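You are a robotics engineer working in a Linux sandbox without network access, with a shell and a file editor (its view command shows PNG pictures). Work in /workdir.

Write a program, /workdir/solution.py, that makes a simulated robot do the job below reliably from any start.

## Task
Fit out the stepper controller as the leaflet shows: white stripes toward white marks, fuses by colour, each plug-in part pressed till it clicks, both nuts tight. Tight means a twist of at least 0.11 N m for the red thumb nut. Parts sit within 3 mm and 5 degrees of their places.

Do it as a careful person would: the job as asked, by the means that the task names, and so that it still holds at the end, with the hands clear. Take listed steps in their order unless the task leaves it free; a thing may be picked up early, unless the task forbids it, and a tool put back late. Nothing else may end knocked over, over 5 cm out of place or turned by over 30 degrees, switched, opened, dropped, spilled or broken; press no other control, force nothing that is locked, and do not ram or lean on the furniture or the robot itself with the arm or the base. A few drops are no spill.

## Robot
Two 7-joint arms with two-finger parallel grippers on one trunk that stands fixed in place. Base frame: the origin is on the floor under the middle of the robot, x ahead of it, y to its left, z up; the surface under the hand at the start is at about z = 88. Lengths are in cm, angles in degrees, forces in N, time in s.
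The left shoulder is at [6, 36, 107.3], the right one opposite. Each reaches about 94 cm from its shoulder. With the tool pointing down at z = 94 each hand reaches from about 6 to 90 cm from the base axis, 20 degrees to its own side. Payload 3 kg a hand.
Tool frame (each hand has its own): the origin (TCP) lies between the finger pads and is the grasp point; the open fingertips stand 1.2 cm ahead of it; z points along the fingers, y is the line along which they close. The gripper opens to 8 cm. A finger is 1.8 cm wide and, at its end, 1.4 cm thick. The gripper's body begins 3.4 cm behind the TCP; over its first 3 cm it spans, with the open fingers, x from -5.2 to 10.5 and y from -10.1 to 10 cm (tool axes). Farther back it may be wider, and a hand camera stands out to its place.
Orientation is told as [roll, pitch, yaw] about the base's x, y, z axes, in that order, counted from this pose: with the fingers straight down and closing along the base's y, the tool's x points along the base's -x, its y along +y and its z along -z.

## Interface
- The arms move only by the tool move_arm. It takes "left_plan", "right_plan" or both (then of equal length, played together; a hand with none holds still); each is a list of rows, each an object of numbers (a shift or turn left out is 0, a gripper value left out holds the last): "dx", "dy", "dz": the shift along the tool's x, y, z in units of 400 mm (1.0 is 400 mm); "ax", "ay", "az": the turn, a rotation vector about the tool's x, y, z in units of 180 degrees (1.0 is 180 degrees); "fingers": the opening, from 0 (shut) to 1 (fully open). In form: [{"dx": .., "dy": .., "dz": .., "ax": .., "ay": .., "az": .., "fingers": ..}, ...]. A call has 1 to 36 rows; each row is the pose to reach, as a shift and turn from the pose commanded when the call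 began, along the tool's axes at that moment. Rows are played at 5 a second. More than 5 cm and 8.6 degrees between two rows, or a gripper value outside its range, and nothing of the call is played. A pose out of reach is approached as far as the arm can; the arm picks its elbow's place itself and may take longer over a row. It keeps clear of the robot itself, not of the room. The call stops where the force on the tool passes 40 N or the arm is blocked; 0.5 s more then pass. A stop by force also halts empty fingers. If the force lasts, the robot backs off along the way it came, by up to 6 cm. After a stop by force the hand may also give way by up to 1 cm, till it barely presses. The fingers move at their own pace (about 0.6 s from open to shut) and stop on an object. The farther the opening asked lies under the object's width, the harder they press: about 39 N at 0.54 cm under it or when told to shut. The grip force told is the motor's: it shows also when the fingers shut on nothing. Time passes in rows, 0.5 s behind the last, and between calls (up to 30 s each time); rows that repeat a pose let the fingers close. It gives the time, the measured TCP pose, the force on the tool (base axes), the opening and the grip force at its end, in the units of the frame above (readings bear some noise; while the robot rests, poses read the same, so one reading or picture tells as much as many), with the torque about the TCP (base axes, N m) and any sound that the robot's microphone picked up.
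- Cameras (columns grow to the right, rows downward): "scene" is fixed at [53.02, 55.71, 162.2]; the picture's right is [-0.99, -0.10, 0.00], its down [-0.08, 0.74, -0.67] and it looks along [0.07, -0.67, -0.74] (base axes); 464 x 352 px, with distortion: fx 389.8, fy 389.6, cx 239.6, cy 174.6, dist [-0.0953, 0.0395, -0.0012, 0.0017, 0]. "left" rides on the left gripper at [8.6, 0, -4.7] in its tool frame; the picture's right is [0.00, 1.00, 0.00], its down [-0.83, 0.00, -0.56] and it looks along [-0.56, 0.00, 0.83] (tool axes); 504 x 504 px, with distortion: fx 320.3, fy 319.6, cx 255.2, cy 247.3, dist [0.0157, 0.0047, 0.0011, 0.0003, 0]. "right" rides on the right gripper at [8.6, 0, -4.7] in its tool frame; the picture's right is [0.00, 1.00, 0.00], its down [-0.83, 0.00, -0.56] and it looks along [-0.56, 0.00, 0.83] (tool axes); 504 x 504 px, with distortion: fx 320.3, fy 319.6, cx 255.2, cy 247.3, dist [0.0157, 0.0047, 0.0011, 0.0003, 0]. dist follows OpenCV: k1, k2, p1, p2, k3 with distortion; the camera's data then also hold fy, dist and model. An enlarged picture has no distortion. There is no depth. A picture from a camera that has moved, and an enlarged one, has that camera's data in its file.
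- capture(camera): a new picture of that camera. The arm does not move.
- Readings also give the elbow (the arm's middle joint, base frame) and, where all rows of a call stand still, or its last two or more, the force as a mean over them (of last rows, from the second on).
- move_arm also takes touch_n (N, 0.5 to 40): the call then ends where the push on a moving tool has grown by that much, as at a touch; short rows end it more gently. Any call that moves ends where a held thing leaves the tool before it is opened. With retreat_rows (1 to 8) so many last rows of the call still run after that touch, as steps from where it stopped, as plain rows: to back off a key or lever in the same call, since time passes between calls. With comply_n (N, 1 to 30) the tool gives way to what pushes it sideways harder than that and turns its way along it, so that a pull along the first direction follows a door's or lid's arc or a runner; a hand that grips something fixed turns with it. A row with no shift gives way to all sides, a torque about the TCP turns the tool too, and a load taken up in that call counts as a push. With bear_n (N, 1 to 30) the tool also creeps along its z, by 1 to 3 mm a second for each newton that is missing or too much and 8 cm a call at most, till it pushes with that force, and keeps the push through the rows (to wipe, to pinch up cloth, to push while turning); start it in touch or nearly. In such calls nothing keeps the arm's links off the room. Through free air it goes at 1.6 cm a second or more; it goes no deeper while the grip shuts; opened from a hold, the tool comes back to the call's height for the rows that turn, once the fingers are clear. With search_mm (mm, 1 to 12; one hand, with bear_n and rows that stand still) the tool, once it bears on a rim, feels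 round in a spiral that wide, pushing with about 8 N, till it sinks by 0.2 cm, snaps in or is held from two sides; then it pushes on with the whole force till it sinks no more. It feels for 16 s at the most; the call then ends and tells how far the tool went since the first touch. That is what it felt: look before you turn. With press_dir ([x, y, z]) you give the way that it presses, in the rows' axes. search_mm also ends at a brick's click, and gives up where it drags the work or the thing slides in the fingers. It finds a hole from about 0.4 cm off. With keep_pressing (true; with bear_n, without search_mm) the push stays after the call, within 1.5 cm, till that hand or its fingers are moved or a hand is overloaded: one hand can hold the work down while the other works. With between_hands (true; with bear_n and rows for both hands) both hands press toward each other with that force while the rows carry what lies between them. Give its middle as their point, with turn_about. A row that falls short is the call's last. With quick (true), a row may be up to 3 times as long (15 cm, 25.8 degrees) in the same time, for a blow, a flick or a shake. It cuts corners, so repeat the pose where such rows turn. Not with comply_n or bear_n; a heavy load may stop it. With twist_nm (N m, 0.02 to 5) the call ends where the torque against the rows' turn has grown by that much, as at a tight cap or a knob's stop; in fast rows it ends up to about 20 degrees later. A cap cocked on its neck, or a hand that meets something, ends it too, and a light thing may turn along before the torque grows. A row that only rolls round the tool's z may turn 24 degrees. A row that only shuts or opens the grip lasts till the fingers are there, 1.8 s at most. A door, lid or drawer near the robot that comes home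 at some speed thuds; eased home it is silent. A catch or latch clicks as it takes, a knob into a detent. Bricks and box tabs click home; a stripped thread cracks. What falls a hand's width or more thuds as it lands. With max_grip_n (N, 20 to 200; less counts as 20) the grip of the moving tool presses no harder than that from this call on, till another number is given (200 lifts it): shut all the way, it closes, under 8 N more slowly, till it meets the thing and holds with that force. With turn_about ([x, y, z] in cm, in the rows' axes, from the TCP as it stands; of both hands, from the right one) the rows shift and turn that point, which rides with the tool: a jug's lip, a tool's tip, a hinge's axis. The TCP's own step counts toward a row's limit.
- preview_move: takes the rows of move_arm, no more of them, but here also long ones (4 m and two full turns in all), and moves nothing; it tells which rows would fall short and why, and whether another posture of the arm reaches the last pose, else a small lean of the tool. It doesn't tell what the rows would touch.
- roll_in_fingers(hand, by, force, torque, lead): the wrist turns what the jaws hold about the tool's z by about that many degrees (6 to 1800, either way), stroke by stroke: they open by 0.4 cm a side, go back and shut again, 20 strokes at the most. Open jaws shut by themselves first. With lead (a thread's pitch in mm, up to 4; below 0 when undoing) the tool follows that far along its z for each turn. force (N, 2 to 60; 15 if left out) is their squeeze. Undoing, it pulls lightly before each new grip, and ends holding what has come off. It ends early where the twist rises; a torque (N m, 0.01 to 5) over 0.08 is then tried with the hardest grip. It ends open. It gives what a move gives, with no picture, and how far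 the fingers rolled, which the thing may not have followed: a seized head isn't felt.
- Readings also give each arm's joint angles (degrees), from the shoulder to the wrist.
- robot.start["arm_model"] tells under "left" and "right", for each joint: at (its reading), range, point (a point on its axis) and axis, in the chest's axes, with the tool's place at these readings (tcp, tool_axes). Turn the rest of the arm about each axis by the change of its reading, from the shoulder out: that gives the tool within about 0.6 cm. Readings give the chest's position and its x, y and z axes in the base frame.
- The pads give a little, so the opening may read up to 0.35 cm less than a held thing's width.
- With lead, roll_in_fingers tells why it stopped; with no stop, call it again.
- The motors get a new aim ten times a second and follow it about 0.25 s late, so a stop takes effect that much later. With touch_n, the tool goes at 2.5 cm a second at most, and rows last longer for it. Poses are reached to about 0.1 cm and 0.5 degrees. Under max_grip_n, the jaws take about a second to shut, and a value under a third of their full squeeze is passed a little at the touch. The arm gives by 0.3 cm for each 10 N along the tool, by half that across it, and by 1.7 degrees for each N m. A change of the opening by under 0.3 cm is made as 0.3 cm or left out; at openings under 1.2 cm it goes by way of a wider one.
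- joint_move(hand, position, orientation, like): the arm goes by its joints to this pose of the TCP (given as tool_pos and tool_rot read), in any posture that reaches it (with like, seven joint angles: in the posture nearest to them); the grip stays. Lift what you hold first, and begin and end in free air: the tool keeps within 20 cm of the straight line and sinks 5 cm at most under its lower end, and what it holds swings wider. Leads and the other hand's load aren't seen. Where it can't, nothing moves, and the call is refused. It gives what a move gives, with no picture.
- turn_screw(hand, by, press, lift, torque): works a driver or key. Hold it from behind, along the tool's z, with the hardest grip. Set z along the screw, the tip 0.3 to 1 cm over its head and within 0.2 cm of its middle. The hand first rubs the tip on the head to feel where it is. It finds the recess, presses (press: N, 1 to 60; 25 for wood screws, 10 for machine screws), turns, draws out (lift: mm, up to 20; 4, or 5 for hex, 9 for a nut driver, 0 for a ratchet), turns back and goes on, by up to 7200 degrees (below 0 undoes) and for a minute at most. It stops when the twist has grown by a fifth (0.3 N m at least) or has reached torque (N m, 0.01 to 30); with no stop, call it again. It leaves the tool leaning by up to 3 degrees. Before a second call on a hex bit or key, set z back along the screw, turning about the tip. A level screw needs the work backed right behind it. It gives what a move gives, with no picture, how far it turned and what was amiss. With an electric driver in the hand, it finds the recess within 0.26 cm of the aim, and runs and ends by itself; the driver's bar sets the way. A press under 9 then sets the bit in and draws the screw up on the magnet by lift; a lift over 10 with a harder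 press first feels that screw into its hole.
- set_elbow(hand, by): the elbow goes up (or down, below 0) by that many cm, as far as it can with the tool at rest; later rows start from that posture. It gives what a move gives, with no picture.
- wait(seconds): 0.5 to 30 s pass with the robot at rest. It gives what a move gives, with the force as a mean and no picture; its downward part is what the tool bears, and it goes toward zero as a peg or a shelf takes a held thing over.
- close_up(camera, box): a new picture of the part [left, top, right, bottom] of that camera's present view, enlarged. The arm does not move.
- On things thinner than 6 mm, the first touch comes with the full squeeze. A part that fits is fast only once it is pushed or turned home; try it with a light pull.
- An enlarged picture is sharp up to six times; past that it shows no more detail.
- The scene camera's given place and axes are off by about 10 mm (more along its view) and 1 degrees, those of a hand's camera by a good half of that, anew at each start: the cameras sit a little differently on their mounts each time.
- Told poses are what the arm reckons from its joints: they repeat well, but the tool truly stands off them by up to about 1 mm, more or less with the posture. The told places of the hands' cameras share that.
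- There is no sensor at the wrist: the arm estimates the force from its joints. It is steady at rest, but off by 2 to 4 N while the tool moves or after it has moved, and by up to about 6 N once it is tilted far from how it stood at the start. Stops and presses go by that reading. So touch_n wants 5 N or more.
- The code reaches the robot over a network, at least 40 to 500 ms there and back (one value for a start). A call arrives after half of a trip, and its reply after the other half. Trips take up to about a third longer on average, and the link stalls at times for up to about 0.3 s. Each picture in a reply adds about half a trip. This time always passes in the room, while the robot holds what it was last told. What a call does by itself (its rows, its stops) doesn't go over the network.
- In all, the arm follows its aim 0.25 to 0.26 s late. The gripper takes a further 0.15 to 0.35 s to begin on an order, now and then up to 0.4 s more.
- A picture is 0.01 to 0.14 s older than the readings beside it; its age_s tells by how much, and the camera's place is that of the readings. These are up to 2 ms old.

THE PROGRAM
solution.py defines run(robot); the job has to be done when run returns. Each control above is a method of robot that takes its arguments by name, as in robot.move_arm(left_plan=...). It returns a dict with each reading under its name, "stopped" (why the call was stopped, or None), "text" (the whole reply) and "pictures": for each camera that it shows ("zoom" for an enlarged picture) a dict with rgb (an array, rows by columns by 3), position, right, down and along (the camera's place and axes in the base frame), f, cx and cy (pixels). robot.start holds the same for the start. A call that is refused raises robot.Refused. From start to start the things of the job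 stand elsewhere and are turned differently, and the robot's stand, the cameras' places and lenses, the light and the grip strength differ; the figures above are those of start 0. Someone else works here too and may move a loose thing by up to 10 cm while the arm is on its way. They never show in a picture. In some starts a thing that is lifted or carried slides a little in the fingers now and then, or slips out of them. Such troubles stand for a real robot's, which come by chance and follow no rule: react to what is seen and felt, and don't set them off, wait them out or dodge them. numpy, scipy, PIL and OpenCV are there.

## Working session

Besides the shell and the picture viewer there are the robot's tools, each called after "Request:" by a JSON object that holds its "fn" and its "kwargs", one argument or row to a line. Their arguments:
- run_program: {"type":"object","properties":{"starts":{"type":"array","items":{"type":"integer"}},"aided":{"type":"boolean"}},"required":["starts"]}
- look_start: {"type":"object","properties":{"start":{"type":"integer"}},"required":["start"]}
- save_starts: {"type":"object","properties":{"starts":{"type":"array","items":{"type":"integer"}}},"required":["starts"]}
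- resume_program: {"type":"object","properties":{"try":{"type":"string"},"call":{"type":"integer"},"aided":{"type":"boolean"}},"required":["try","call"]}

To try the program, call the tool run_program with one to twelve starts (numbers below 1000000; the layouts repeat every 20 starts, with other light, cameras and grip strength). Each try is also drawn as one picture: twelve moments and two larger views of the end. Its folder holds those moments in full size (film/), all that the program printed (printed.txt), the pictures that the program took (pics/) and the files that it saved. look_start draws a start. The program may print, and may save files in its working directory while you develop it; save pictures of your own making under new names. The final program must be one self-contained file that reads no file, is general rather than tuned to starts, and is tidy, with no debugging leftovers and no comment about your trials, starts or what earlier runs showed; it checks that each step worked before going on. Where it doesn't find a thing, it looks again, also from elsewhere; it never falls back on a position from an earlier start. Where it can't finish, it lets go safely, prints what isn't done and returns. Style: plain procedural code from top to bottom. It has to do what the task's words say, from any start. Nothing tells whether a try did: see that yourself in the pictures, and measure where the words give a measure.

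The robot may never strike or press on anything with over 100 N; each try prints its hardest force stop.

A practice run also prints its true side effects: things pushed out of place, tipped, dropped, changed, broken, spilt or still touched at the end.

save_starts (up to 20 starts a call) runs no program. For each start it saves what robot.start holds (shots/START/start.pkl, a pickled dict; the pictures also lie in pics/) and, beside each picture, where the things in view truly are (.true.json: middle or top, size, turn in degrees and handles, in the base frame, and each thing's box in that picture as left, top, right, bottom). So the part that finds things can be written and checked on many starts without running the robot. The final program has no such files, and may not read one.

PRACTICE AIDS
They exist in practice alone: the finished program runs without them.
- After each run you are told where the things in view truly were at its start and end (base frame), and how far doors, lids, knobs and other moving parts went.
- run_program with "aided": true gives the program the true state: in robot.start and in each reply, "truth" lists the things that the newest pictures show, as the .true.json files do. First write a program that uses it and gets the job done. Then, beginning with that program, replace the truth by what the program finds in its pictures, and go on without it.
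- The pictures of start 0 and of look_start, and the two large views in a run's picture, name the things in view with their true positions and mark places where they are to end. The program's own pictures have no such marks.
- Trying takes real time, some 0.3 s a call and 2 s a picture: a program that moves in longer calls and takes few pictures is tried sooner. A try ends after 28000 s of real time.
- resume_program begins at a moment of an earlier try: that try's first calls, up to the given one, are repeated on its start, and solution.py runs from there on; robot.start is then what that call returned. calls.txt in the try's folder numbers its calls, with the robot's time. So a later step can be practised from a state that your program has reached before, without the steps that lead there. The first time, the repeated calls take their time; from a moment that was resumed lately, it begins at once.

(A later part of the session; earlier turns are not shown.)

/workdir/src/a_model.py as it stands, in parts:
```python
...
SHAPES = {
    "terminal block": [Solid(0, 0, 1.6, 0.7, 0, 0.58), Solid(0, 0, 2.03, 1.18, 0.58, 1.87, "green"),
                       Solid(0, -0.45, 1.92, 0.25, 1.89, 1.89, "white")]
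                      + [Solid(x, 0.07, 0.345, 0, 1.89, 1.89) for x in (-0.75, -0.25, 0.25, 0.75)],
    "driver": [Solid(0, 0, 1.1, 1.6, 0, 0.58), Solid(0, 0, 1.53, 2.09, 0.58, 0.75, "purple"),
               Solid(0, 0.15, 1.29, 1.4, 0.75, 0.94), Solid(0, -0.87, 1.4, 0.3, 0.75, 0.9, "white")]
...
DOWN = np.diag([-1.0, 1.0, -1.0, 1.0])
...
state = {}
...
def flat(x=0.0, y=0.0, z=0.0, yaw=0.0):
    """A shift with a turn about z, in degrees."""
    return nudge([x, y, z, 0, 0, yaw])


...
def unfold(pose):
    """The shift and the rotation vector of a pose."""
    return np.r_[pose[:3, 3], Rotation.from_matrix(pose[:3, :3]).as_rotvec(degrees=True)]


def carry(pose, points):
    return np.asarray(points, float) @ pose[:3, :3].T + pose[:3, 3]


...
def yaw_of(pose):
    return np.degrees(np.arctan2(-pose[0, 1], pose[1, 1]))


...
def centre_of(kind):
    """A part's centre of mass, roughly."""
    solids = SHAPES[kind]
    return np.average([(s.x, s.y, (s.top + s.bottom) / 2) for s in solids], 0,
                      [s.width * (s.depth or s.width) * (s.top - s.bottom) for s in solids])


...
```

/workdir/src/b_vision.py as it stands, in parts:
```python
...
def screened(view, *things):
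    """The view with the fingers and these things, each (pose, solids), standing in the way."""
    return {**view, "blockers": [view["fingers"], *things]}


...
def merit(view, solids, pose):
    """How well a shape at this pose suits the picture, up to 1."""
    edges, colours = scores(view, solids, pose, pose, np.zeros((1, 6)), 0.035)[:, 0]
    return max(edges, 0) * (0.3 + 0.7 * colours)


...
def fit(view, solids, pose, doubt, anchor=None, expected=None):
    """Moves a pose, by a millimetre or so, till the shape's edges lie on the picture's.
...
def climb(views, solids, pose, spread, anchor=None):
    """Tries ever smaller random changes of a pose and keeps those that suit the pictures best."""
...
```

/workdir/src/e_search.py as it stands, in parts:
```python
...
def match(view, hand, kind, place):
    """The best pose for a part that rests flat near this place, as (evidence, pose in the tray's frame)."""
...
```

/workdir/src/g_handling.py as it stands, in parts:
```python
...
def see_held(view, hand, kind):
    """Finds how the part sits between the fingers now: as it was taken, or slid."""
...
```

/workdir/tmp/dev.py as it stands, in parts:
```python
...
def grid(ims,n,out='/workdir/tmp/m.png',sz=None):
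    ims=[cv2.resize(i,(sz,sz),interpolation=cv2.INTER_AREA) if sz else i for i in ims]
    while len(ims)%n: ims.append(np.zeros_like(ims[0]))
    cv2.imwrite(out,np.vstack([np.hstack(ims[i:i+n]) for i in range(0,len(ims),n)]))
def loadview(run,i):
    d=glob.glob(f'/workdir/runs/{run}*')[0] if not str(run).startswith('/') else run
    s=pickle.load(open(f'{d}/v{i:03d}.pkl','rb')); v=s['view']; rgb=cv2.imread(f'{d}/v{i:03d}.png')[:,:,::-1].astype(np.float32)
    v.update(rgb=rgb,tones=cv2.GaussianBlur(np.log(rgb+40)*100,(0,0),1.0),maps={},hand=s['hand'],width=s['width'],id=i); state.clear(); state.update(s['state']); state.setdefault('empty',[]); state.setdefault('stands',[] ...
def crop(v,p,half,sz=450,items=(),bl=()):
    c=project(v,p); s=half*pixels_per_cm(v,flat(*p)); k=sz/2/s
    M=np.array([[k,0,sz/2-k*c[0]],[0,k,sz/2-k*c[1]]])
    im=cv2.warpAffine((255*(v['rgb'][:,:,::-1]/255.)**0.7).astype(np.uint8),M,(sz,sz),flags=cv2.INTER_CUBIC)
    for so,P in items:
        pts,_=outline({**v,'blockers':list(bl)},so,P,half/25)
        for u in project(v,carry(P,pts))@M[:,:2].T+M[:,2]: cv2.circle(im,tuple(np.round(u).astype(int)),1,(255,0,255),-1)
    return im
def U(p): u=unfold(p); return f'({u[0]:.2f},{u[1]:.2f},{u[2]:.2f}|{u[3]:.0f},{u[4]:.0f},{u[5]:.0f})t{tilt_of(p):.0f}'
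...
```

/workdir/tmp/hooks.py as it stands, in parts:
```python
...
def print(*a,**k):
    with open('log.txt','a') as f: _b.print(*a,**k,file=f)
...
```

```bash
cd /workdir && python3 tmp/blk.py 1200 025_start74 025_start76 025_start77; grep -n "roll" runs/025_start68/log.txt | cut -c1-400; nproc; free -g
```

```text
#### 025_start74
== knob [ 8.1 -3.9] call 101 t=1263
  plan right g 2 w1.80 from (27.2,-4.3,-3.7|0,0,-0) L0 to (8.0,-3.8,0.7|0,0,0) L0
  [v034] m knob 0.82 (27.2,-4.2,-3.7|0,0,-0)
  DROP knob 0.45 [19.9  -4.12  1.45] []
  [v035] m knob 0.66 (20.1,-3.1,-3.7|0,-0,-0)
  ..[v038] INSPECT knob 0.64 (20.1,-3.0,-3.8|0,0,3) t=1373
  plan right g 2 w1.80 from (20.1,-3.0,-3.8|0,0,3) L1 to (8.0,-3.8,0.7|0,0,0) L0
  [v039] m knob 0.79 (20.0,-3.1,-3.7|-0,-0,-0)
  [v040] held 0.63 (0.0,0.0,0.0|0,0,-0)  b0.49.!
  SHORT right [ 0.01  0.16  1.   -0.2   0.4  -0.  ] [13.9, 17.2, 24.2, 109.3, -8.8, 55.4, -48.0]
== driver [1.7 0.3] call 159 t=1619
  plan left g 2 w1.40 from (-18.0,-4.7,-3.7|-0,-0,90) L0 to (1.7,0.2,0.1|0,0,0) L0
  [v045] m driver 0.71 (-18.0,-4.7,-3.7|0,0,90)
  [v046] held 0.59 (0.1,0.0,-0.2|0,10,-0) SLID b0.52... <c172  [1.17 0.44 2.62] stopped in row 8 (left hand): the force on the tool passed its limit a>
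  [v047] held 0.50 (0.2,-0.0,0.1|-0,9,0) SLID b0.49 <c176  [1.34 0.52 4.24] stopped in row 5 (left hand): the held thing left the tool>
  SLIP
  [v048] T: part did not get to its place
  ..[v073] INSPECT driver 0.66 (1.1,-0.3,1.8|3,-131,2)t131 t=4119
  plan right g 0 w2.15 from (1.1,-0.3,1.8|3,-131,2)t131 L0 to (15.6,5.4,-1.9|3,-131,2)t131 L0
  [v074] held 0.44 (0.0,0.1,0.0|0,-0,-0)      c223 move r bear_n=5 [15.    5.57 -1.77] h=-4.04 F [-1.8, 0.0, 4.0] Tz 0.16 w 1.98 |
  ..[v077] INSPECT driver 0.75 (16.2,5.4,-2.8|-0,-96,-1)t97 t=4455
  plan right g 0 w2.42 from (16.2,5.4,-2.8|-0,-96,-1)t97 L0 to (14.2,5.5,-2.9|132,0,121)t95 L2
  [v078] held 0.17 (0.0,0.2,0.0|-0,-0,-0)      c240 move r bear_n=5 [14.91  5.59 -2.22] h=-4.49 F [-2.5, -2.7, 6.6] Tz 0.1 w 1.86 |
  ..[v081] INSPECT driver 0.65 (14.3,6.0,-2.9|125,-16,114)t95 t=4762
  plan right g 1 w2.09 from (14.3,6.0,-2.9 ...
#### 025_start76
== term [5.1 4.4] call 45 t=975
  plan left g 2 w1.15 from (-13.4,-0.0,-3.7|0,0,-0) L0 to (5.1,4.4,0.1|0,0,0) L0
  [v026] m term 0.80 (-13.4,-0.0,-3.7|-0,-0,0)
  DROP term 0.23 [-13.14   2.15   1.85] []
  [v027] m term 0.49 (-12.8,0.6,-3.1|91,1,-2)t92
  ..[v030] INSPECT term 0.64 (-12.8,0.6,-3.1|91,-1,-1)t92 t=1169
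  plan left g 0 w2.19 from (-12.8,0.6,-3.1|91,-1,-1)t92 L0 to (-13.9,1.5,-3.1|69,-69,-69)t90 L2
  [v031] held 0.25 (0.0,-0.1,0.0|-0,-0,0)      c70 move l bear_n=5 [-14.95   2.5   -2.17]  F [2.9, -0.4, 5.6] Tz -0.07 w 1.85 |
  ..[v034] INSPECT term 0.69 (-13.7,1.5,-3.1|71,-64,-63)t90 t=1411
  plan left g 1 w2.03 from (-13.7,1.5,-3.1|71,-64,-63)t90 L1 to (-4.4,-5.4,0.0|0,0,180) L90
  [v035] held 0.75 (-0.0,0.0,0.0|-0,0,-0)      c87 move l bear_n=5 [-4.44 -6.28  1.74]  F [-0.9, 0.3, 6.1] Tz 0.17 w 2.01 |
  ..[v038] INSPECT term 0.78 (-4.4,-5.3,0.0|0,-0,179) t=1591
  plan left g 1 w2.07 from (-4.4,-5.3,0.0|0,-0,179) L1 to (-15.0,5.5,-3.7|0,0,0) L0
  [v039] m term 0.62 (-4.4,-5.4,-0.0|0,0,178)
  [v040] held 0.56 (-0.0,0.0,-0.0|0,0,-0)      c107 move l bear_n=5 [-14.96   5.6   -1.53]  F [0.5, -1.8, 5.4] Tz 0.1 w 2.01 |
  ..[v043] INSPECT term 0.72 (-14.9,5.5,-3.7|-1,0,0) t=186 ...
== term [1.7 4.4] call 130 t=1954
  plan left g 2 w1.15 from (-18.0,-0.0,-3.7|0,0,-0) L0 to (1.7,4.4,0.1|0,0,0) L0
  [v046] m term 0.81 (-17.9,-0.1,-3.7|0,-0,0)
  DROP term 0.75 [-3.02  4.4   3.6 ] []
  [v047] held 0.59 (0.1,0.0,-0.7|-0,8,0) SLID     c144 move l bear_n=5 [-18.32  -0.07  -0.78] h=-3.11 F [-1.5, 0.3, 5.5] Tz 0.08 w 1.09 |
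  ..[v050] INSPECT term 0.68 (-18.0,-0.0,-3.7|-0,0,0) t=2239
  plan left g 2 w1.15 from (-18.0,-0.0,-3.7|-0,0,0) L1 to (1.7,4.4,0.1|0,0,0) L0
  [v051] m term 0.83 (-18.0,-0.0,-3.7|-0,-0,0)
  [v052] held 0.56 (0.0,0.0,0.0|-0,0,0)  b0.63.!
  SHORT left [ 0.05 -0.07  1.21  0.1   0.3   0.  ] [40.2, 33.2, -2.1, 83.3, 1.1, 63.4, -52.6]
== knob [ 8.1 -3.9] call 191 t=2462
  plan right g 2 w1.80 from (27.1,-4.7,-3.7|0,0,-0) L0 to (8.1,-3.8,0.7|0,0,0) L0
  [v057] m knob 0.82 (27.2,-4.8,-3.7|-0,-0,-0)
  DROP knob 0.49 [18.4  -4.39  1.45] []
  [v058] m knob 0.75 (20.5,-1.9,-2.1|0,-179,-0)t180
  ..[v061] INSPECT knob 0.74 (20.5,-1.9,-2.1|-175,40,0)t180 t=2588
  plan right g 1 w1.80 from (20.5,-1.9,-2.1|-122,-131,-0)t180 L0 to (-4.3,-6.2,0.9|-69,69,69)t90 L90
  [v062] held 0.40 (-0.0,-0.0,0.0|-0,0,-0)      c218 move r bear_n=5 [-4.34 -6.02  1.17] h=-1.09 F [-2.3, -2.2, 5.1] Tz -0.02 w 1.72 |
  ..[v065] INSPECT knob 0.56 (-4.2,-6.1,0.8|-80,40,42)t87 t=2742
  plan left g 0 w2.52 from (-4.2,-6.1,0.8|-80,40,42)t87 L0 to (-14.2,1.5,-2.8|-110,-29,110)t90 L7
  [v066] held 0.45 (0.1,0.0,0.0|0,-2,0) SLID     c237 move l bear_n=5 [-15.16   1.61  -1.88] h=-4.17 F [-1.2, 0.2, 6.4] Tz 0.13 w 1.68 |
  ..[v069] INSPECT knob 0.74 (-14.1,1.6,-2.8|-125,-3,126)t90 t=2949
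  plan left g 0 w1.87 from (-14.1,1.6,-2.8|-125,-3,126)t90 L0 to (-14.2,1.5,-2.8|-127,0,127)t90 L3
  [v070] held 0.38 (0.0,0.0,0.0|0,-0,-0)      c254 move l bear_n=5 [-15.03   1.54  -2.23] h=-4.52 F [-0.8, -0.3, 5.2] Tz 0.02 w 1.72 |
  ..[v073] INSPECT knob 0.72 (-14.1,1. ...
== yellow fuse [-1.4 -3.9] call 431 t=4476
  plan right g 2 w0.50 from (13.4,-4.7,-3.6|0,0,0) L0 to (-1.5,-4.0,0.1|0,0,1) L0
  [v102] m yellow fuse 0.87 (13.3,-4.7,-3.6|0,0,0)
  DROP yellow fuse 0.38 [12.5  -3.9   3.32] []
  [v103] m yellow fuse 0.61 (14.5,-4.0,-2.8|-1,89,2)t89
  ..[v106] INSPECT yellow fuse 0.77 (14.5,-4.1,-2.7|-1,90,2)t90 t=4635
  Not done: no hand can bring the yellow fuse to its place
== relay [ 1.8 -3.9] call 447 t=5059
  plan right g 2 w1.95 from (13.4,-0.1,-3.7|0,-0,0) L0 to (1.6,-4.0,0.1|0,0,1) L0
  Not done: TIME CAP
#### 025_start77
== term [5.1 4.4] call 45 t=1012
  plan right g 2 w1.15 from (-13.4,-0.2,-3.7|0,0,-0) L0 to (5.1,4.4,0.1|0,0,0) L0
  T: term is not where it was seen
  [v027] m term 0.61 (-13.4,-0.1,-3.7|0,0,0)
  ..[v030] INSPECT term 0.69 (-13.4,-0.2,-3.7|-1,-0,-0) t=1189
  plan left g 2 w1.15 from (-13.4,-0.2,-3.7|-1,-0,-0) L2 to (5.1,4.4,0.1|0,0,0) L0
  [v031] m term 0.81 (-13.4,-0.1,-3.7|-0,0,0)
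  [v032] held 0.54 (0.0,0.0,0.0|-0,0,-0)  b0.69..!
  SHORT left [ 0.19 -0.19  2.04  0.8   0.6  -0.1 ] [23.7, 39.7, 11.5, 74.8, -7.9, 66.4, -51.9]
== term [1.7 4.4] call 71 t=1265
  plan left g 2 w1.15 from (-18.0,-0.2,-3.7|0,-0,-0) L0 to (1.6,4.4,0.1|0,0,0) L0
  [v033] m term 0.81 (-18.0,-0.1,-3.7|-0,-0,0)
  DROP term 0.84 [0.11 4.4  3.6 ] []
  [v034] held 0.61 (0.3,0.0,-0.6|-0,6,0) SLID     c84 move l bear_n=5 [-18.41  -0.19  -0.89] h=-3.19 F [-3.8, 2.6, 5.9] Tz 0.07 w 1.07 |
  ..[v037] INSPECT term 0.74 (-17.9,-0.2,-3.8|-1,-0,-0) t=1497
  plan left g 2 w1.15 from (-17.9,-0.2,-3.8|-1,-0,-0) L1 to (1.6,4.4,0.1|0,0,0) L0
  [v038] m term 0.84 (-18.0,-0.1,-3.7|-0,-0,-0)
  [v039] held 0.58 (-0.0,0.0,-0.0|0,0,-0)  b0.63.!
  SHORT left [ 0.08 -0.06  1.15  0.6   0.1   0.  ] [18.4, 36.2, 15.4, 79.8, -9.9, 65.5, -52.6]
== driver [1.7 0.3] call 175 t=1958
  plan left g 2 w1.40 from (-18.0,-4.8,-3.7|-0,-0,90) L0 to (1.6,0.2,0.1|0,0,1) L0
  [v050] m driver 0.72 (-18.0,-4.7,-3.7|0,0,90)
  DROP driver 0.65 [-6.22 -3.9   3.8 ] []
  [v051] held 0.44 (0.2,0.0,-0.0|-0,-12,0) SLID     c187 move l touch_n=7 [-18.02  -5.05  -0.46] h=-2.92 F [-1.2, -0.8, -0.9] Tz 0.04 w 1.26 | stopped in row 1 (left hand): the force on the tool changed by as much as was asked. <c189 bear_n=10 search_mm=3 [-17.71 -5. -0.5] the left tool went since the first touch: [-0.02, -0.31, -0.02]>
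  ..[v054] INSPECT driver 0.65 (-17.5,-4.0,-3.7|-0,-0,89) t=2310
  plan left g 2 w1.40 from (-17.5,-4.0,-3.7|-0,-0,89) L0 to (1.6,0.2,0.1|0,0,1) L0
  [v055] m driver 0.74 (-17.5,-4.1,-3.7|0,0,89)
  [v056] held 0.77 (0.0,0.0,-0.0|-0,-0,0)  b0.65.!
  SHORT left [ 0.07 -0.09  1.17  0.2   0.3   0.  ] [19.2, 28.9, 15.1, 91.3, -8.4, 60.7, -50.7]
== driver [-1.7  0.3] call 210 t=2412
  plan left g 2 w1.40 from (-22.6,-4.8,-3.7|-0,0,-0) L0 to (-1.7,0.1,0.1|0,0,1) L0
  [v057] m driver 0.75 (-22.6,-4.7,-3.7|0,-0,0)
  DROP driver 0.88 [-1.77 -1.1   3.7 ] []
  [v058] held 0.50 (0.1,-0.0,-0.7|-0,8,-0) SLID     c223 move l bear_n=5 [-22.86  -4.56  -0.68] h=-3.13 F [-5.1, -1.3, 4.8] Tz 0.21 w 1.26 |
  ..[v061] INSPECT driver 0.75 (-22.4,-4.8,-3.7|0,-0,-0) t=2724
  plan left g 2 w1.40 from (-22.4,-4.8,-3.7|0,-0,-0) L0 to (-1.7,0.1,0.1|0,0,1) L0
  [v062] m driver 0.75 (-22.4,-4.7,-3.7|0,-0,-0)
  [v063] held 0.78 (0.0,0.0,-0.0|0,-0,-0)  b0.65..!
  SHORT left [ 0.12 -0.18  1.85  1.    0.2   0.  ] [14.3, 26.2, 17.4, 97.0, -9.0, 58.4, -52.2]
== relay [ 1.8 -3.9] call 302 t=3197
  plan right g 2 w1.95 from (13.4,-0.1,-3.7|0,-0,0) L0 to (1.8,-4.0,0.1|0,0,0) L0
  [v072] m relay 0.87 (13.4,-0.1,-3.7|-0,-0,-0)
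  DROP relay 0.19 [13.52 -0.87  1.95] []
  [v073] m relay 0.76 (13.2,1.6,-2.7|0,123,129)t87
  ..[v076] INSPECT relay 0.83 (13.2,1.7,-2.7|-0,126,127)t90 t=3388
  plan right g 0 w1.53 from (13.2,1.7,-2.7|-0,126,127)t90 L0 to (13.8,1.5,-2.7|69,69,69)t90 L1
  [v077] held 0.65 (-0.0,0.0,-0.0|-0,0,0)      c327 move r bear_n=5 [15.5   1.57 -1.1 ] h=-3.29 F [-0.9, 0.8, 5.8] Tz 0.14 w 1.41 |
  ..[v080] INSPECT relay 0.82 (13.7,1.4,-2.7|69,68,69)t89 t=3709
  plan right g 1 w1.51 from (13.7,1.4,-2.7|69,68,69)t89 L0 to (-1.3,-5.6,0.0|-0,-0,-179) L89
  [v081] held 0.80 (-0.1,0.0,0.1|-0,-0,-0) SLID     c344 move r bear_n=5 [-1.32 -6.12  1.73] h=-0.46 F [-1.3, 1.0, 5.0] Tz 0.05 w 1.44 |
  ..[v084] INSPECT relay 0.82 (-1.3,-5.6,0.0|-0,0,0) t=3902
  plan left g 0 w2.44 from (-1.3,-5.6,0.0|-0,0,0) L0 to (-15.0,-2.5,-3.7|0,0,0) L1
  [v085] m relay 0.80 (-1.3,-5.5,-0.0|0,0,1) <c357 touch_n=8 [-1.24 -5.46 3.22] stopped in row 1 (left hand): the force on the tool changed by as much>
  T: fingers met something on their way down to the relay ...
== bridge [0.  0.3] call 450 t=4991
  plan left g 2 w3.00 from (-0.0,11.0,-2.9|-0,0,-179) L0 to (-0.5,-0.5,3.0|0,0,177) L0
  Not done: TIME CAP
2
               total        used        free      shared  buff/cache   available
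Mem:               3           0           3           0           0           3
Swap:              0           0           0
```

```bash
cd /workdir && cat tmp/dev.py tmp/mos.py tmp/q.py; grep -n -A16 "== driver \[1.7" runs/025_start74/log.txt | cut -c1-330; grep -n -A3 "== terminal block \[5.1" runs/025_start77/log.txt | cut -c1-300
```

```text
import pickle,glob,sys,time,os
for _f in sorted(glob.glob('/workdir/src/[a-y]_*.py')): exec(compile(open(_f).read(),_f,'exec'))
np.set_printoptions(precision=3,suppress=True,linewidth=170)
def draw(view,items,k=1,im=None,blockers=()):
    if im is None: im=cv2.resize((255*(view['rgb'][:,:,::-1]/255.)**0.8).astype(np.uint8),None,fx=k,fy=k,interpolation=cv2.INTER_CUBIC)
    for so,M in items:
        P,_=outline({**view,'blockers':list(blockers)},so,M,max(0.05,4/k/pixels_per_cm(view,M)))
        for u in (project(view,carry(M,P))+.5)*k-.5: cv2.circle(im,tuple(np.round(u).astype(int)),0 if k<2 else 1,(255,0,255),-1)
    return im
def grid(ims,n,out='/workdir/tmp/m.png',sz=None):
    ims=[cv2.resize(i,(sz,sz),interpolation=cv2.INTER_AREA) if sz else i for i in ims]
    while len(ims)%n: ims.append(np.zeros_like(ims[0]))
    cv2.imwrite(out,np.vstack([np.hstack(ims[i:i+n]) for i in range(0,len(ims),n)]))
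def loadview(run,i):
    d=glob.glob(f'/workdir/runs/{run}*')[0] if not str(run).startswith('/') else run
    s=pickle.load(open(f'{d}/v{i:03d}.pkl','rb')); v=s['view']; rgb=cv2.imread(f'{d}/v{i:03d}.png')[:,:,::-1].astype(np.float32)
    v.update(rgb=rgb,tones=cv2.GaussianBlur(np.log(rgb+40)*100,(0,0),1.0),maps={},hand=s['hand'],width=s['width'],id=i); state.clear(); state.update(s['state']); state.setdefault('empty',[]); state.setdefault('stands',[]); state.setdefault('done',len(state.get('fitted',[]))); state[s['hand']]['aim']=v['tool']; state['reply']={s['hand']+'_gripper_width':s['width']}; v['blockers']=[]; v['fingers']=fingers_of(s['hand']); return v
def crop(v,p,half,sz=450,items=(),bl=()):
    c=project(v,p); s=half*pixels_per_cm(v,flat(*p)); k=sz/2/s
    M=np.array([[k,0,sz/2-k*c[0]],[0,k,sz/2-k*c[1]]])
    im=cv2.warpAffine((255*(v['rgb'][:,:,::-1]/255.)**0.7).astype(np.uint8),M,(sz,sz),flags=cv2.INTER_CUBIC)
    for so,P in items:
        pts,_=outline({**v,'blockers':list(bl)},so,P,half/25)
        for u in project(v,carry(P,pts))@M[:,:2].T+M[:,2]: cv2.circle(im,tuple(np.round(u).astype(int)),1,(255,0,255),-1)
    return im
def U(p): u=unfold(p); return f'({u[0]:.2f},{u[1]:.2f},{u[2]:.2f}|{u[3]:.0f},{u[4]:.0f},{u[5]:.0f})t{tilt_of(p):.0f}'
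def C(kind,p): c=carry(p,centre_of(kind)); return f'c({c[0]:.2f},{c[1]:.2f},{c[2]:.2f}) up({p[2,0]:.2f},{p[2,1]:.2f},{p[2,2]:.2f})'
def covering(run,lo,hi,place):
    """best view per heading (same hand as the first) that shows the place"""
    d=glob.glob(f'/workdir/runs/{run}*')[0]; best={}
    for i in range(lo,hi+1):
        if not os.path.exists(f'{d}/v{i:03d}.pkl'): continue
        s=pickle.load(open(f'{d}/v{i:03d}.pkl','rb')); v=s['view']; T=s['state'][s['hand']]['tray']
        px=project(v,carry(T,np.add(place,[0,0,1]))); off=abs(px-v['size']/2).max()
        key=(s['hand'],round(yaw_of(v['tool'])/20))
        if off<200 and (key not in best or off<best[key][0]): best[key]=(off,i)
    return sorted((k,i) for k,(o,i) in best.items())
import sys,cv2,numpy as np,glob
out=sys.argv[1]; n=int(sys.argv[2]); sz=int(sys.argv[3]); fs=sys.argv[4:]
flip=False
if fs[0]=='flip': flip=True; fs=fs[1:]
ims=[]
for f in fs:
    im=cv2.imread(f)
    if flip: im=im[::-1,::-1].copy()
    im=cv2.resize(im,(sz,sz*im.shape[0]//im.shape[1]),interpolation=cv2.INTER_AREA if sz<im.shape[1] else cv2.INTER_CUBIC)
    o=np.zeros((sz,sz,3),np.uint8); o[:im.shape[0]]=im[:sz]
    cv2.putText(o,f.split('/')[-1][:-4],(4,16),0,0.5,(0,255,255),1); ims.append(o)
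while len(ims)%n: ims.append(np.zeros_like(ims[0]))
cv2.imwrite(out,np.vstack([np.hstack(ims[i:i+n]) for i in range(0,len(ims),n)]))
exec(open('/workdir/tmp/dev.py').read())
ims=[]
def test(run,ids,kind,place):
    vs=[loadview(run,i) for i in ids[::-1]][::-1]; h=vs[0]['hand']; t=time.time()
    for v in vs:
        if v['hand']!=h: v['camera']=tray_of(h)@inv(tray_of(v['hand']))@v['camera']; v['fingers']=(tray_of(h)@inv(tray_of(v['hand']))@v['fingers'][0],v['fingers'][1])
    place=np.r_[place,level_at(np.r_[place,0])]
    state['loose']=[(k,p) for k,p in state['loose'] if norm(carry(p,centre_of(k))[:2]-place[:2])>1]
    sc,p=match_freely(vs,h,kind,place); print(run,ids,kind,f'{sc:.2f}',C(kind,p),f'{time.time()-t:.0f}s',flush=True)
    for v in vs[:3]: ims.append(crop(v,carry(tray_of(h)@p,centre_of(kind)),2.2,250,[(SHAPES[kind],tray_of(h)@p)]))
if __name__=='__main__':
    print(covering('022_start60',59,75,[3.5,-3.5,0]))
    test('022_start60',(61,71),'relay',[3.5,-3.0])
    test('022_start67',(45,46,47),'driver',[-15,1.6])
    print(covering('022_start60',59,160,[-5.8,-12,-6]),covering('022_start60',59,160,[29.5,0,-6]),covering('022_start67',92,146,[-6.6,-2.6,0]),covering('022_start66',60,140,[14,-6.3,-3.75]))
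    grid(ims,5)
86:== driver [1.7 0.3] call 159 t=1619
87-  plan left hold (0.00,0.15,2.30|0.0,0.0,0.0) g 2 w1.40 from (-18.00,-4.78,-3.75|-0.0,-0.0,90.1) L0 to (1.71,0.25,0.10|0.0,0.0,0.4) L0
88-[v045] m driver 0.71 (-18.01,-4.78,-3.75|0.0,0.0,90.2)
89-[v046] held 0.59 (0.12,0.01,-0.25|0.0,10.0,-0.1) SLID board 0.52 (0.00,-0.07,-0.00|0.0,0.0,0.3) j3 8.7
90-    c169 move l bear_n=6 [1.55 0.41 3.11] h=0.49 F [-0.9, -1.1, 6.3] Tz 0.08 w 1.31 | 
91-    c170 move l bear_n=18 [1.53 0.41 3.1 ] h=0.48 F [-2.6, -0.3, 19.2] Tz 0.04 w 1.31 | 
92-    c171 move l bear_n=30 [1.2  0.41 2.69] h=0.07 F [-4.7, 7.4, 29.2] Tz 0.22 w 1.31 | 
93-    c172 move l  [1.17 0.44 2.62] h=0.00 F [-2.8, -0.1, 4.7] Tz -0.07 w 1.31 | stopped in row 8 (left hand): the force on the tool passed its limit at 41 N (the readings are from after the stop)
94-[v047] held 0.50 (0.26,-0.03,0.16|-0.0,9.7,0.1) SLID board 0.49 (0.01,-0.04,0.01|0.0,0.0,0.3) j3 11.3
95-    c176 move l  [1.34 0.52 4.24] h=1.81 F [1.2, -1.7, 0.8] Tz 0.18 w 0.0 | stopped in row 5 (left hand): the held thing left the tool
96-SLIP
97-[v048] Trying again: the part did not get to its place
98-[v049] [v050] [v051] m driver 0.17 (0.94,-0.02,0.85|137.2,6.5,-115.2)t100
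99-[v052] [v053] [v054] [v055] [v056] [v057] [v058] [v059] [v060] [v061] [v062] m driver 0.25 (1.25,-0.43,0.81|-2.0,-97.6,5.2)t98
100-[v063] m driver 0.29 (1.22,-0.44,0.85|-2.0,-99.0,4.4)t99
101-[v064] [v065] [v066] [v067] [v068] [v069] [v070] [v071] [v072] [v073] INSPECT driver 0.66 at [ 0.42 -0.42  0.  ] c [ 0.53 -0.36  1.29] (1.14,-0.37,1.82|3.9,-131.2,2.1)t131 t=4119
102-  plan right hold (0.64,0.00,0.24|162.4,4.8,73.6)t131 g 0 w2.15 from (1.14,-0.37,1.82|3.9,-131.2,2.1)t131 L0 to (15.60,5.49,-1.97|3.9,-131.2,2.1)t131 L0
24:== terminal block [5.1 4.4] call 45 t=1012
25-  plan right hold (0.00,0.00,2.20|0.0,0.0,180.0) g 2 w1.15 from (-13.41,-0.20,-3.75|0.0,0.0,-0.3) L0 to (5.10,4.40,0.10|0.0,0.0,0.0) L0
26-[v026] m terminal block 0.22 (-12.74,0.32,-3.75|0.0,0.0,4.8)
27-Trying again: the terminal block is not where it was seen
```

```bash
cd /workdir && rm -f tmp/m.png && python3 tmp/mos.py tmp/m.png 3 500 runs/025_start74/v045.png runs/025_start74/v046.png runs/025_start74/v047.png runs/025_start74/v048.png runs/025_start77/v026.png runs/025_start77/v031.png
```

```text
(no output)
```

View /workdir/tmp/m.png

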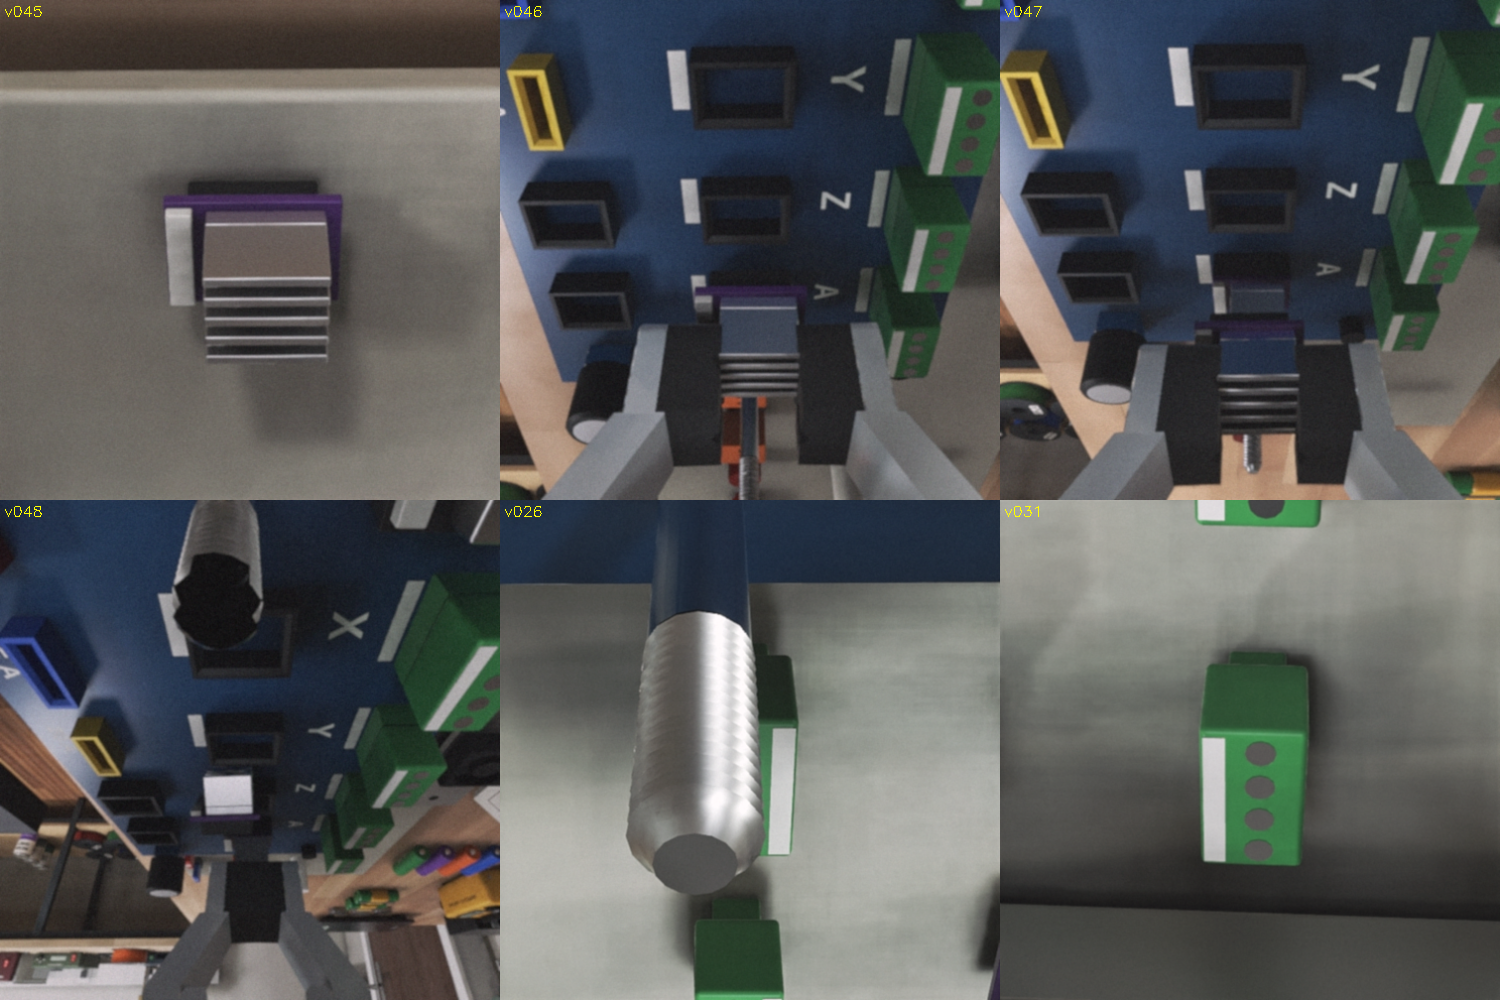

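```bash
cd /workdir && cat > tmp/q2.py <<'E'
exec(open('/workdir/tmp/dev.py').read())
ims=[]
for run,i in (('025_start74',44),('025_start74',46),('025_start74',47)):
    v=loadview(run,i); h=v['hand']; kind='driver'
    if state[h]['held'] is None: print('no held',i); continue
    e=v['tool']@state[h]['held']
    c=carry(e,centre_of(kind))
    see_held(v,h,kind); p=v['tool']@state[h]['held']
    print(i,U(inv(v['tool'])@e@DOWN),U(inv(v['tool'])@p@DOWN),merit(screened(v),SHAPES[kind],e),merit(screened(v),SHAPES[kind],p))
    ims+=[crop(v,c,2,480),crop(v,c,2,480,[(SHAPES[kind],e)],[v['fingers']]),crop(v,c,2,480,[(SHAPES[kind],p)],[v['fingers']])]
grid(ims,3)
E
rm -f tmp/m.png; python3 tmp/q2.py; grep -h "SLID" runs/0{18,19,20,21}*/log.txt runs/0{18,19,20,21}*/printed.txt 2>/dev/null | cut -c1-200 | head -30
```

```text
44 (0.00,-0.15,2.30|-0,0,-0)t0 (-0.01,-0.13,2.33|0,-0,-0)t0 0.6545573194808858 0.5781728605590293
46 (0.00,-0.15,2.30|-0,0,-0)t0 (0.19,-0.14,2.46|-0,4,0)t4 0.2601499973008275 0.5823224006522756
47 (0.27,-0.14,2.51|-0,10,0)t10 (0.44,-0.10,2.26|0,18,0)t18 0.15879473111391768 0.5068150263307243
[v037] held 0.58 (0.02,0.01,0.01|0.0,0.0,-0.1) 0.78 (0.09,0.01,-0.13|-0.0,-1.3,0.0) SLID board 0.70 (0.01,-0.12,0.02|0.0,0.0,0.8)
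[v049] held 0.29 (0.01,0.02,0.01|-0.0,-0.0,-0.0) 0.48 (-0.00,0.02,-0.09|-0.0,0.4,-0.1) SLID board 0.58 (-0.01,-0.17,0.00|0.0,0.0,0.6)
[v050] held 0.57 (0.02,0.02,0.00|0.0,-0.0,-0.1) 0.77 (0.02,0.03,-0.03|0.0,4.5,-0.2) SLID board 0.58 (-0.01,-0.00,0.00|0.1,0.0,0.4)
[v089] held 0.48 (0.04,-0.01,0.03|0.0,-0.0,0.0) 0.67 (-0.15,0.00,0.19|0.0,0.6,-0.0) SLID board 0.49 (-0.07,-0.07,0.05|0.0,-0.0,0.7)
[v039] held 0.64 (0.00,-0.00,0.02|0.0,0.0,-0.1) 0.83 (0.06,0.00,-0.04|-0.0,4.7,-0.0) SLID board 0.55 (0.00,0.01,-0.00|0.1,-0.0,-0.2)
[v039] held 0.44 (0.01,0.01,0.02|0.0,0.0,-0.0) 0.82 (0.01,0.01,-0.08|0.1,4.1,-0.2) SLID board 0.55 (0.00,-0.10,-0.02|0.1,-0.0,0.2)
[v063] held 0.29 (-0.02,0.10,-0.01|-0.0,0.0,0.0) 0.63 (-0.04,0.01,-0.06|-0.0,0.0,-0.0) SLID board 0.24 (-0.03,-0.43,0.01|0.1,-0.1,-0.9)
[v064] held 0.26 (0.03,0.08,0.02|0.0,-0.0,-0.0) 0.64 (-0.01,-0.00,0.12|-0.0,-0.1,-0.0) SLID board 0.25 (-0.03,-0.42,-0.03|0.1,-0.1,-0.9)
[v065] held 0.14 (0.01,-0.09,0.00|-0.0,-0.0,0.0) 0.60 (0.01,-0.00,0.13|-0.0,-0.3,0.0) SLID board 0.25 (-0.03,-0.42,-0.01|0.1,-0.1,-0.9)
[v066] held 0.13 (-0.01,-0.09,-0.01|-0.0,-0.0,0.0) 0.59 (0.02,0.00,0.14|-0.0,0.1,-0.0) SLID board 0.26 (-0.03,-0.43,-0.02|0.0,-0.1,-0.9)
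[v079] held 0.45 (0.06,0.00,0.03|0.0,-0.0,-0.0) 0.73 (-0.12,0.01,0.17|0.0,1.2,0.0) SLID     c441 move r bear_n=4 [27.17 -0.16 -2.45] h=-7.28 F [0.8, 1.7, 3.5] Tz 0.09 w 1.46 | 
[v082] held 0.02 (-0.01,-0.06,-0.00|-0.0,-0.0,0.0) 0.64 (-0.01,0.00,0.14|0.0,0.2,0.0) SLID board 0.37 (-0.05,-0.37,0.05|0.0,-0.0,-0.9)
[v049] held 0.10 (0.02,-0.11,0.01|-0.0,-0.0,0.0) 0.36 (-0.00,0.01,0.06|0.0,1.8,0.1) SLID board 0.47 (-0.05,-0.01,-0.00|0.1,0.0,-0.0)
[v035] held 0.18 (-0.02,0.04,-0.01|-0.0,0.0,-0.0) 0.48 (0.03,0.04,-0.21|0.0,0.2,0.0) SLID board 0.52 (0.00,-0.02,-0.01|-0.1,0.0,-0.1)
[v043] held 0.52 (0.03,0.04,0.01|0.0,0.0,-0.1) 0.74 (0.12,0.03,-0.14|0.0,-0.4,-0.0) SLID board 0.59 (-0.01,-0.02,0.00|-0.0,0.1,-0.2)
[v031] held 0.14 (-0.02,0.03,-0.01|-0.0,-0.0,0.1) 0.41 (-0.02,0.02,-0.11|-0.0,0.2,-0.1) SLID board 0.39 (-0.04,0.02,0.05|-0.2,-0.1,-0.0)
```

View /workdir/tmp/m.png

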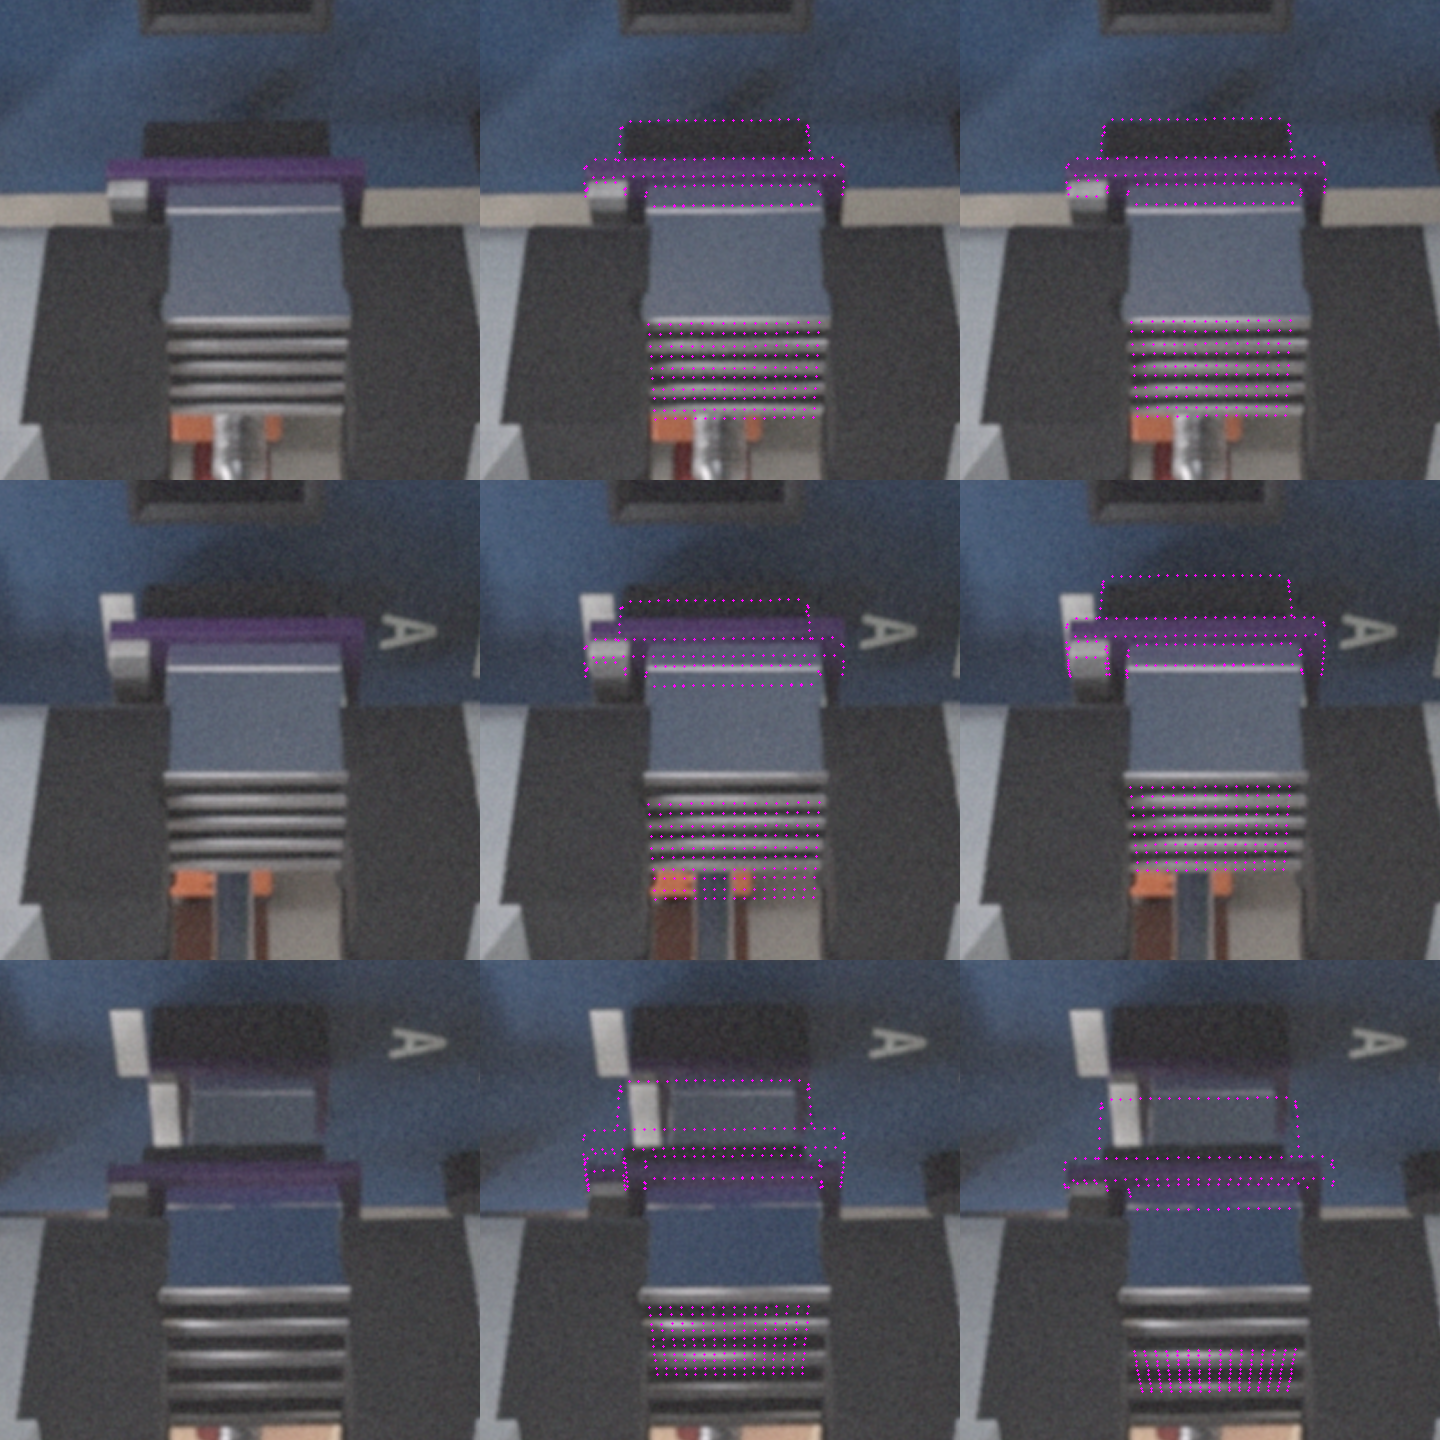

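```bash
cd /workdir && cat > tmp/slides.py <<'E'
exec(open('/workdir/tmp/dev.py').read())
import re
cv2.setNumThreads(1)
for d in sorted(sum([glob.glob('/workdir/runs/'+a+'*') for a in sys.argv[1:]],[])):
    f=d+'/log.txt'
    if not os.path.exists(f): f=d+'/printed.txt'
    kind=None; first=False
    for l in open(f):
        m=re.match(r'== (\D+?) \[',l)
        if m: kind=m[1]
        if 'plan' in l[:12] or m: first=True; dropped=False
        if 'DROP' in l: first=False
        m=re.match(r'\[v(\d+)\] held',l)
        if m and first and 'board' in l:
            first=False
            try: v=loadview(d,int(m[1]))
            except Exception as e: print(d,e); break
            h=v['hand']; so=SHAPES[kind]; tool=v['tool']; e=tool@state[h]['held']; v=screened(v)
            level=flat(*tool[:3,3],yaw_of(tool))
            firm=climb([v],so,e,np.array([0,.07,0,0,0,0]),level); firm=fit(v,so,firm,[.025,.1,.015,.1,.1,.4],level,e)
            sz=climb([v],so,firm,np.array([0,.02,.25,0,0,0]),level); sz=fit(v,so,sz,[.025,.1,.3,.1,.1,.4],level,e)
            sx=climb([v],so,firm,np.array([.2,.02,0,0,0,0]),level); sx=fit(v,so,sx,[.3,.1,.015,.1,.1,.4],level,e)
            ms=[merit(v,so,p) for p in (firm,sz,sx)]
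            D=lambda p: unfold(inv(level)@p@inv(e)@level)
            print(d[-11:],m[1],kind[:8].ljust(8),' '.join(f'{x:.2f}' for x in ms),f'z {D(sz)[2]:.2f} x {D(sx)[0]:.2f}',flush=True)
E
(python3 tmp/slides.py 018 > tmp/s1.txt 2>&1 &); timeout 500 python3 tmp/slides.py 025 > tmp/s2.txt 2>&1; sleep 20; wc -l tmp/s1.txt tmp/s2.txt; cat tmp/s1.txt tmp/s2.txt | awk '{z=$(NF-2); if (z>0.07||z<-0.07) print}' | head -70
```

```text
  169 tmp/s1.txt
  141 tmp/s2.txt
  310 total
018_start33 037 driver   0.56 0.76 0.68 z -0.09 x -0.01
018_start33 049 yellow f 0.23 0.43 0.44 z -0.09 x -0.15
018_start34 037 driver   0.76 0.77 0.83 z 0.09 x 0.11
018_start34 043 driver   0.76 0.81 0.77 z -0.08 x -0.03
018_start34 059 bridge   0.54 0.56 0.57 z -0.09 x -0.06
018_start35 048 driver   0.64 0.69 0.67 z -0.11 x -0.06
018_start35 050 driver   0.55 0.69 0.76 z -0.08 x -0.05
018_start35 070 bridge   0.40 0.48 0.40 z -0.09 x -0.04
018_start36 043 driver   0.60 0.70 0.68 z -0.09 x -0.07
018_start37 049 driver   0.64 0.83 0.77 z -0.10 x -0.01
018_start37 055 red fuse 0.44 0.44 0.44 z 0.11 x 0.11
018_start38 039 driver   0.63 0.75 0.81 z -0.08 x -0.01
018_start38 041 driver   0.74 0.79 0.75 z -0.10 x -0.05
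018_start38 047 blue fus 0.48 0.48 0.45 z 0.08 x 0.10
018_start39 027 terminal 0.53 0.53 0.50 z -0.08 x -0.12
018_start39 039 driver   0.44 0.71 0.71 z -0.13 x -0.15
018_start39 041 driver   0.68 0.76 0.70 z -0.08 x -0.05
018_start39 063 nut      0.28 0.63 0.62 z -0.08 x -0.11
025_start68 147 driver   0.56 0.68 0.75 z -0.08 x -0.02
025_start69 043 driver   0.67 0.78 0.83 z -0.08 x -0.02
025_start69 065 relay    0.51 0.51 0.49 z -0.10 x -0.07
025_start70 072 yellow f 0.11 0.22 0.20 z 0.11 x 0.12
025_start70 096 yellow f 0.23 0.25 0.22 z 0.09 x 0.06
025_start71 085 driver   0.61 0.69 0.77 z -0.08 x -0.05
025_start72 031 terminal 0.16 0.55 0.55 z -0.08 x -0.14
025_start72 035 knob     0.36 0.56 0.60 z -0.10 x -0.13
025_start72 044 driver   0.62 0.68 0.72 z -0.08 x -0.04
025_start73 046 terminal 0.10 0.46 0.45 z -0.16 x -0.27
025_start73 063 driver   0.55 0.59 0.57 z -0.08 x -0.07
025_start74 046 driver   0.25 0.55 0.62 z -0.25 x -0.25
025_start75 054 red fuse 0.27 0.30 0.44 z -0.09 x -0.11
025_start75 062 red fuse 0.06 0.34 0.47 z -0.08 x -0.15
025_start76 097 driver   0.59 0.70 0.78 z -0.08 x -0.00
025_start77 047 module   0.20 0.43 0.42 z -0.10 x -0.12
025_start77 065 driver   0.48 0.75 0.75 z 0.09 x 0.14
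```

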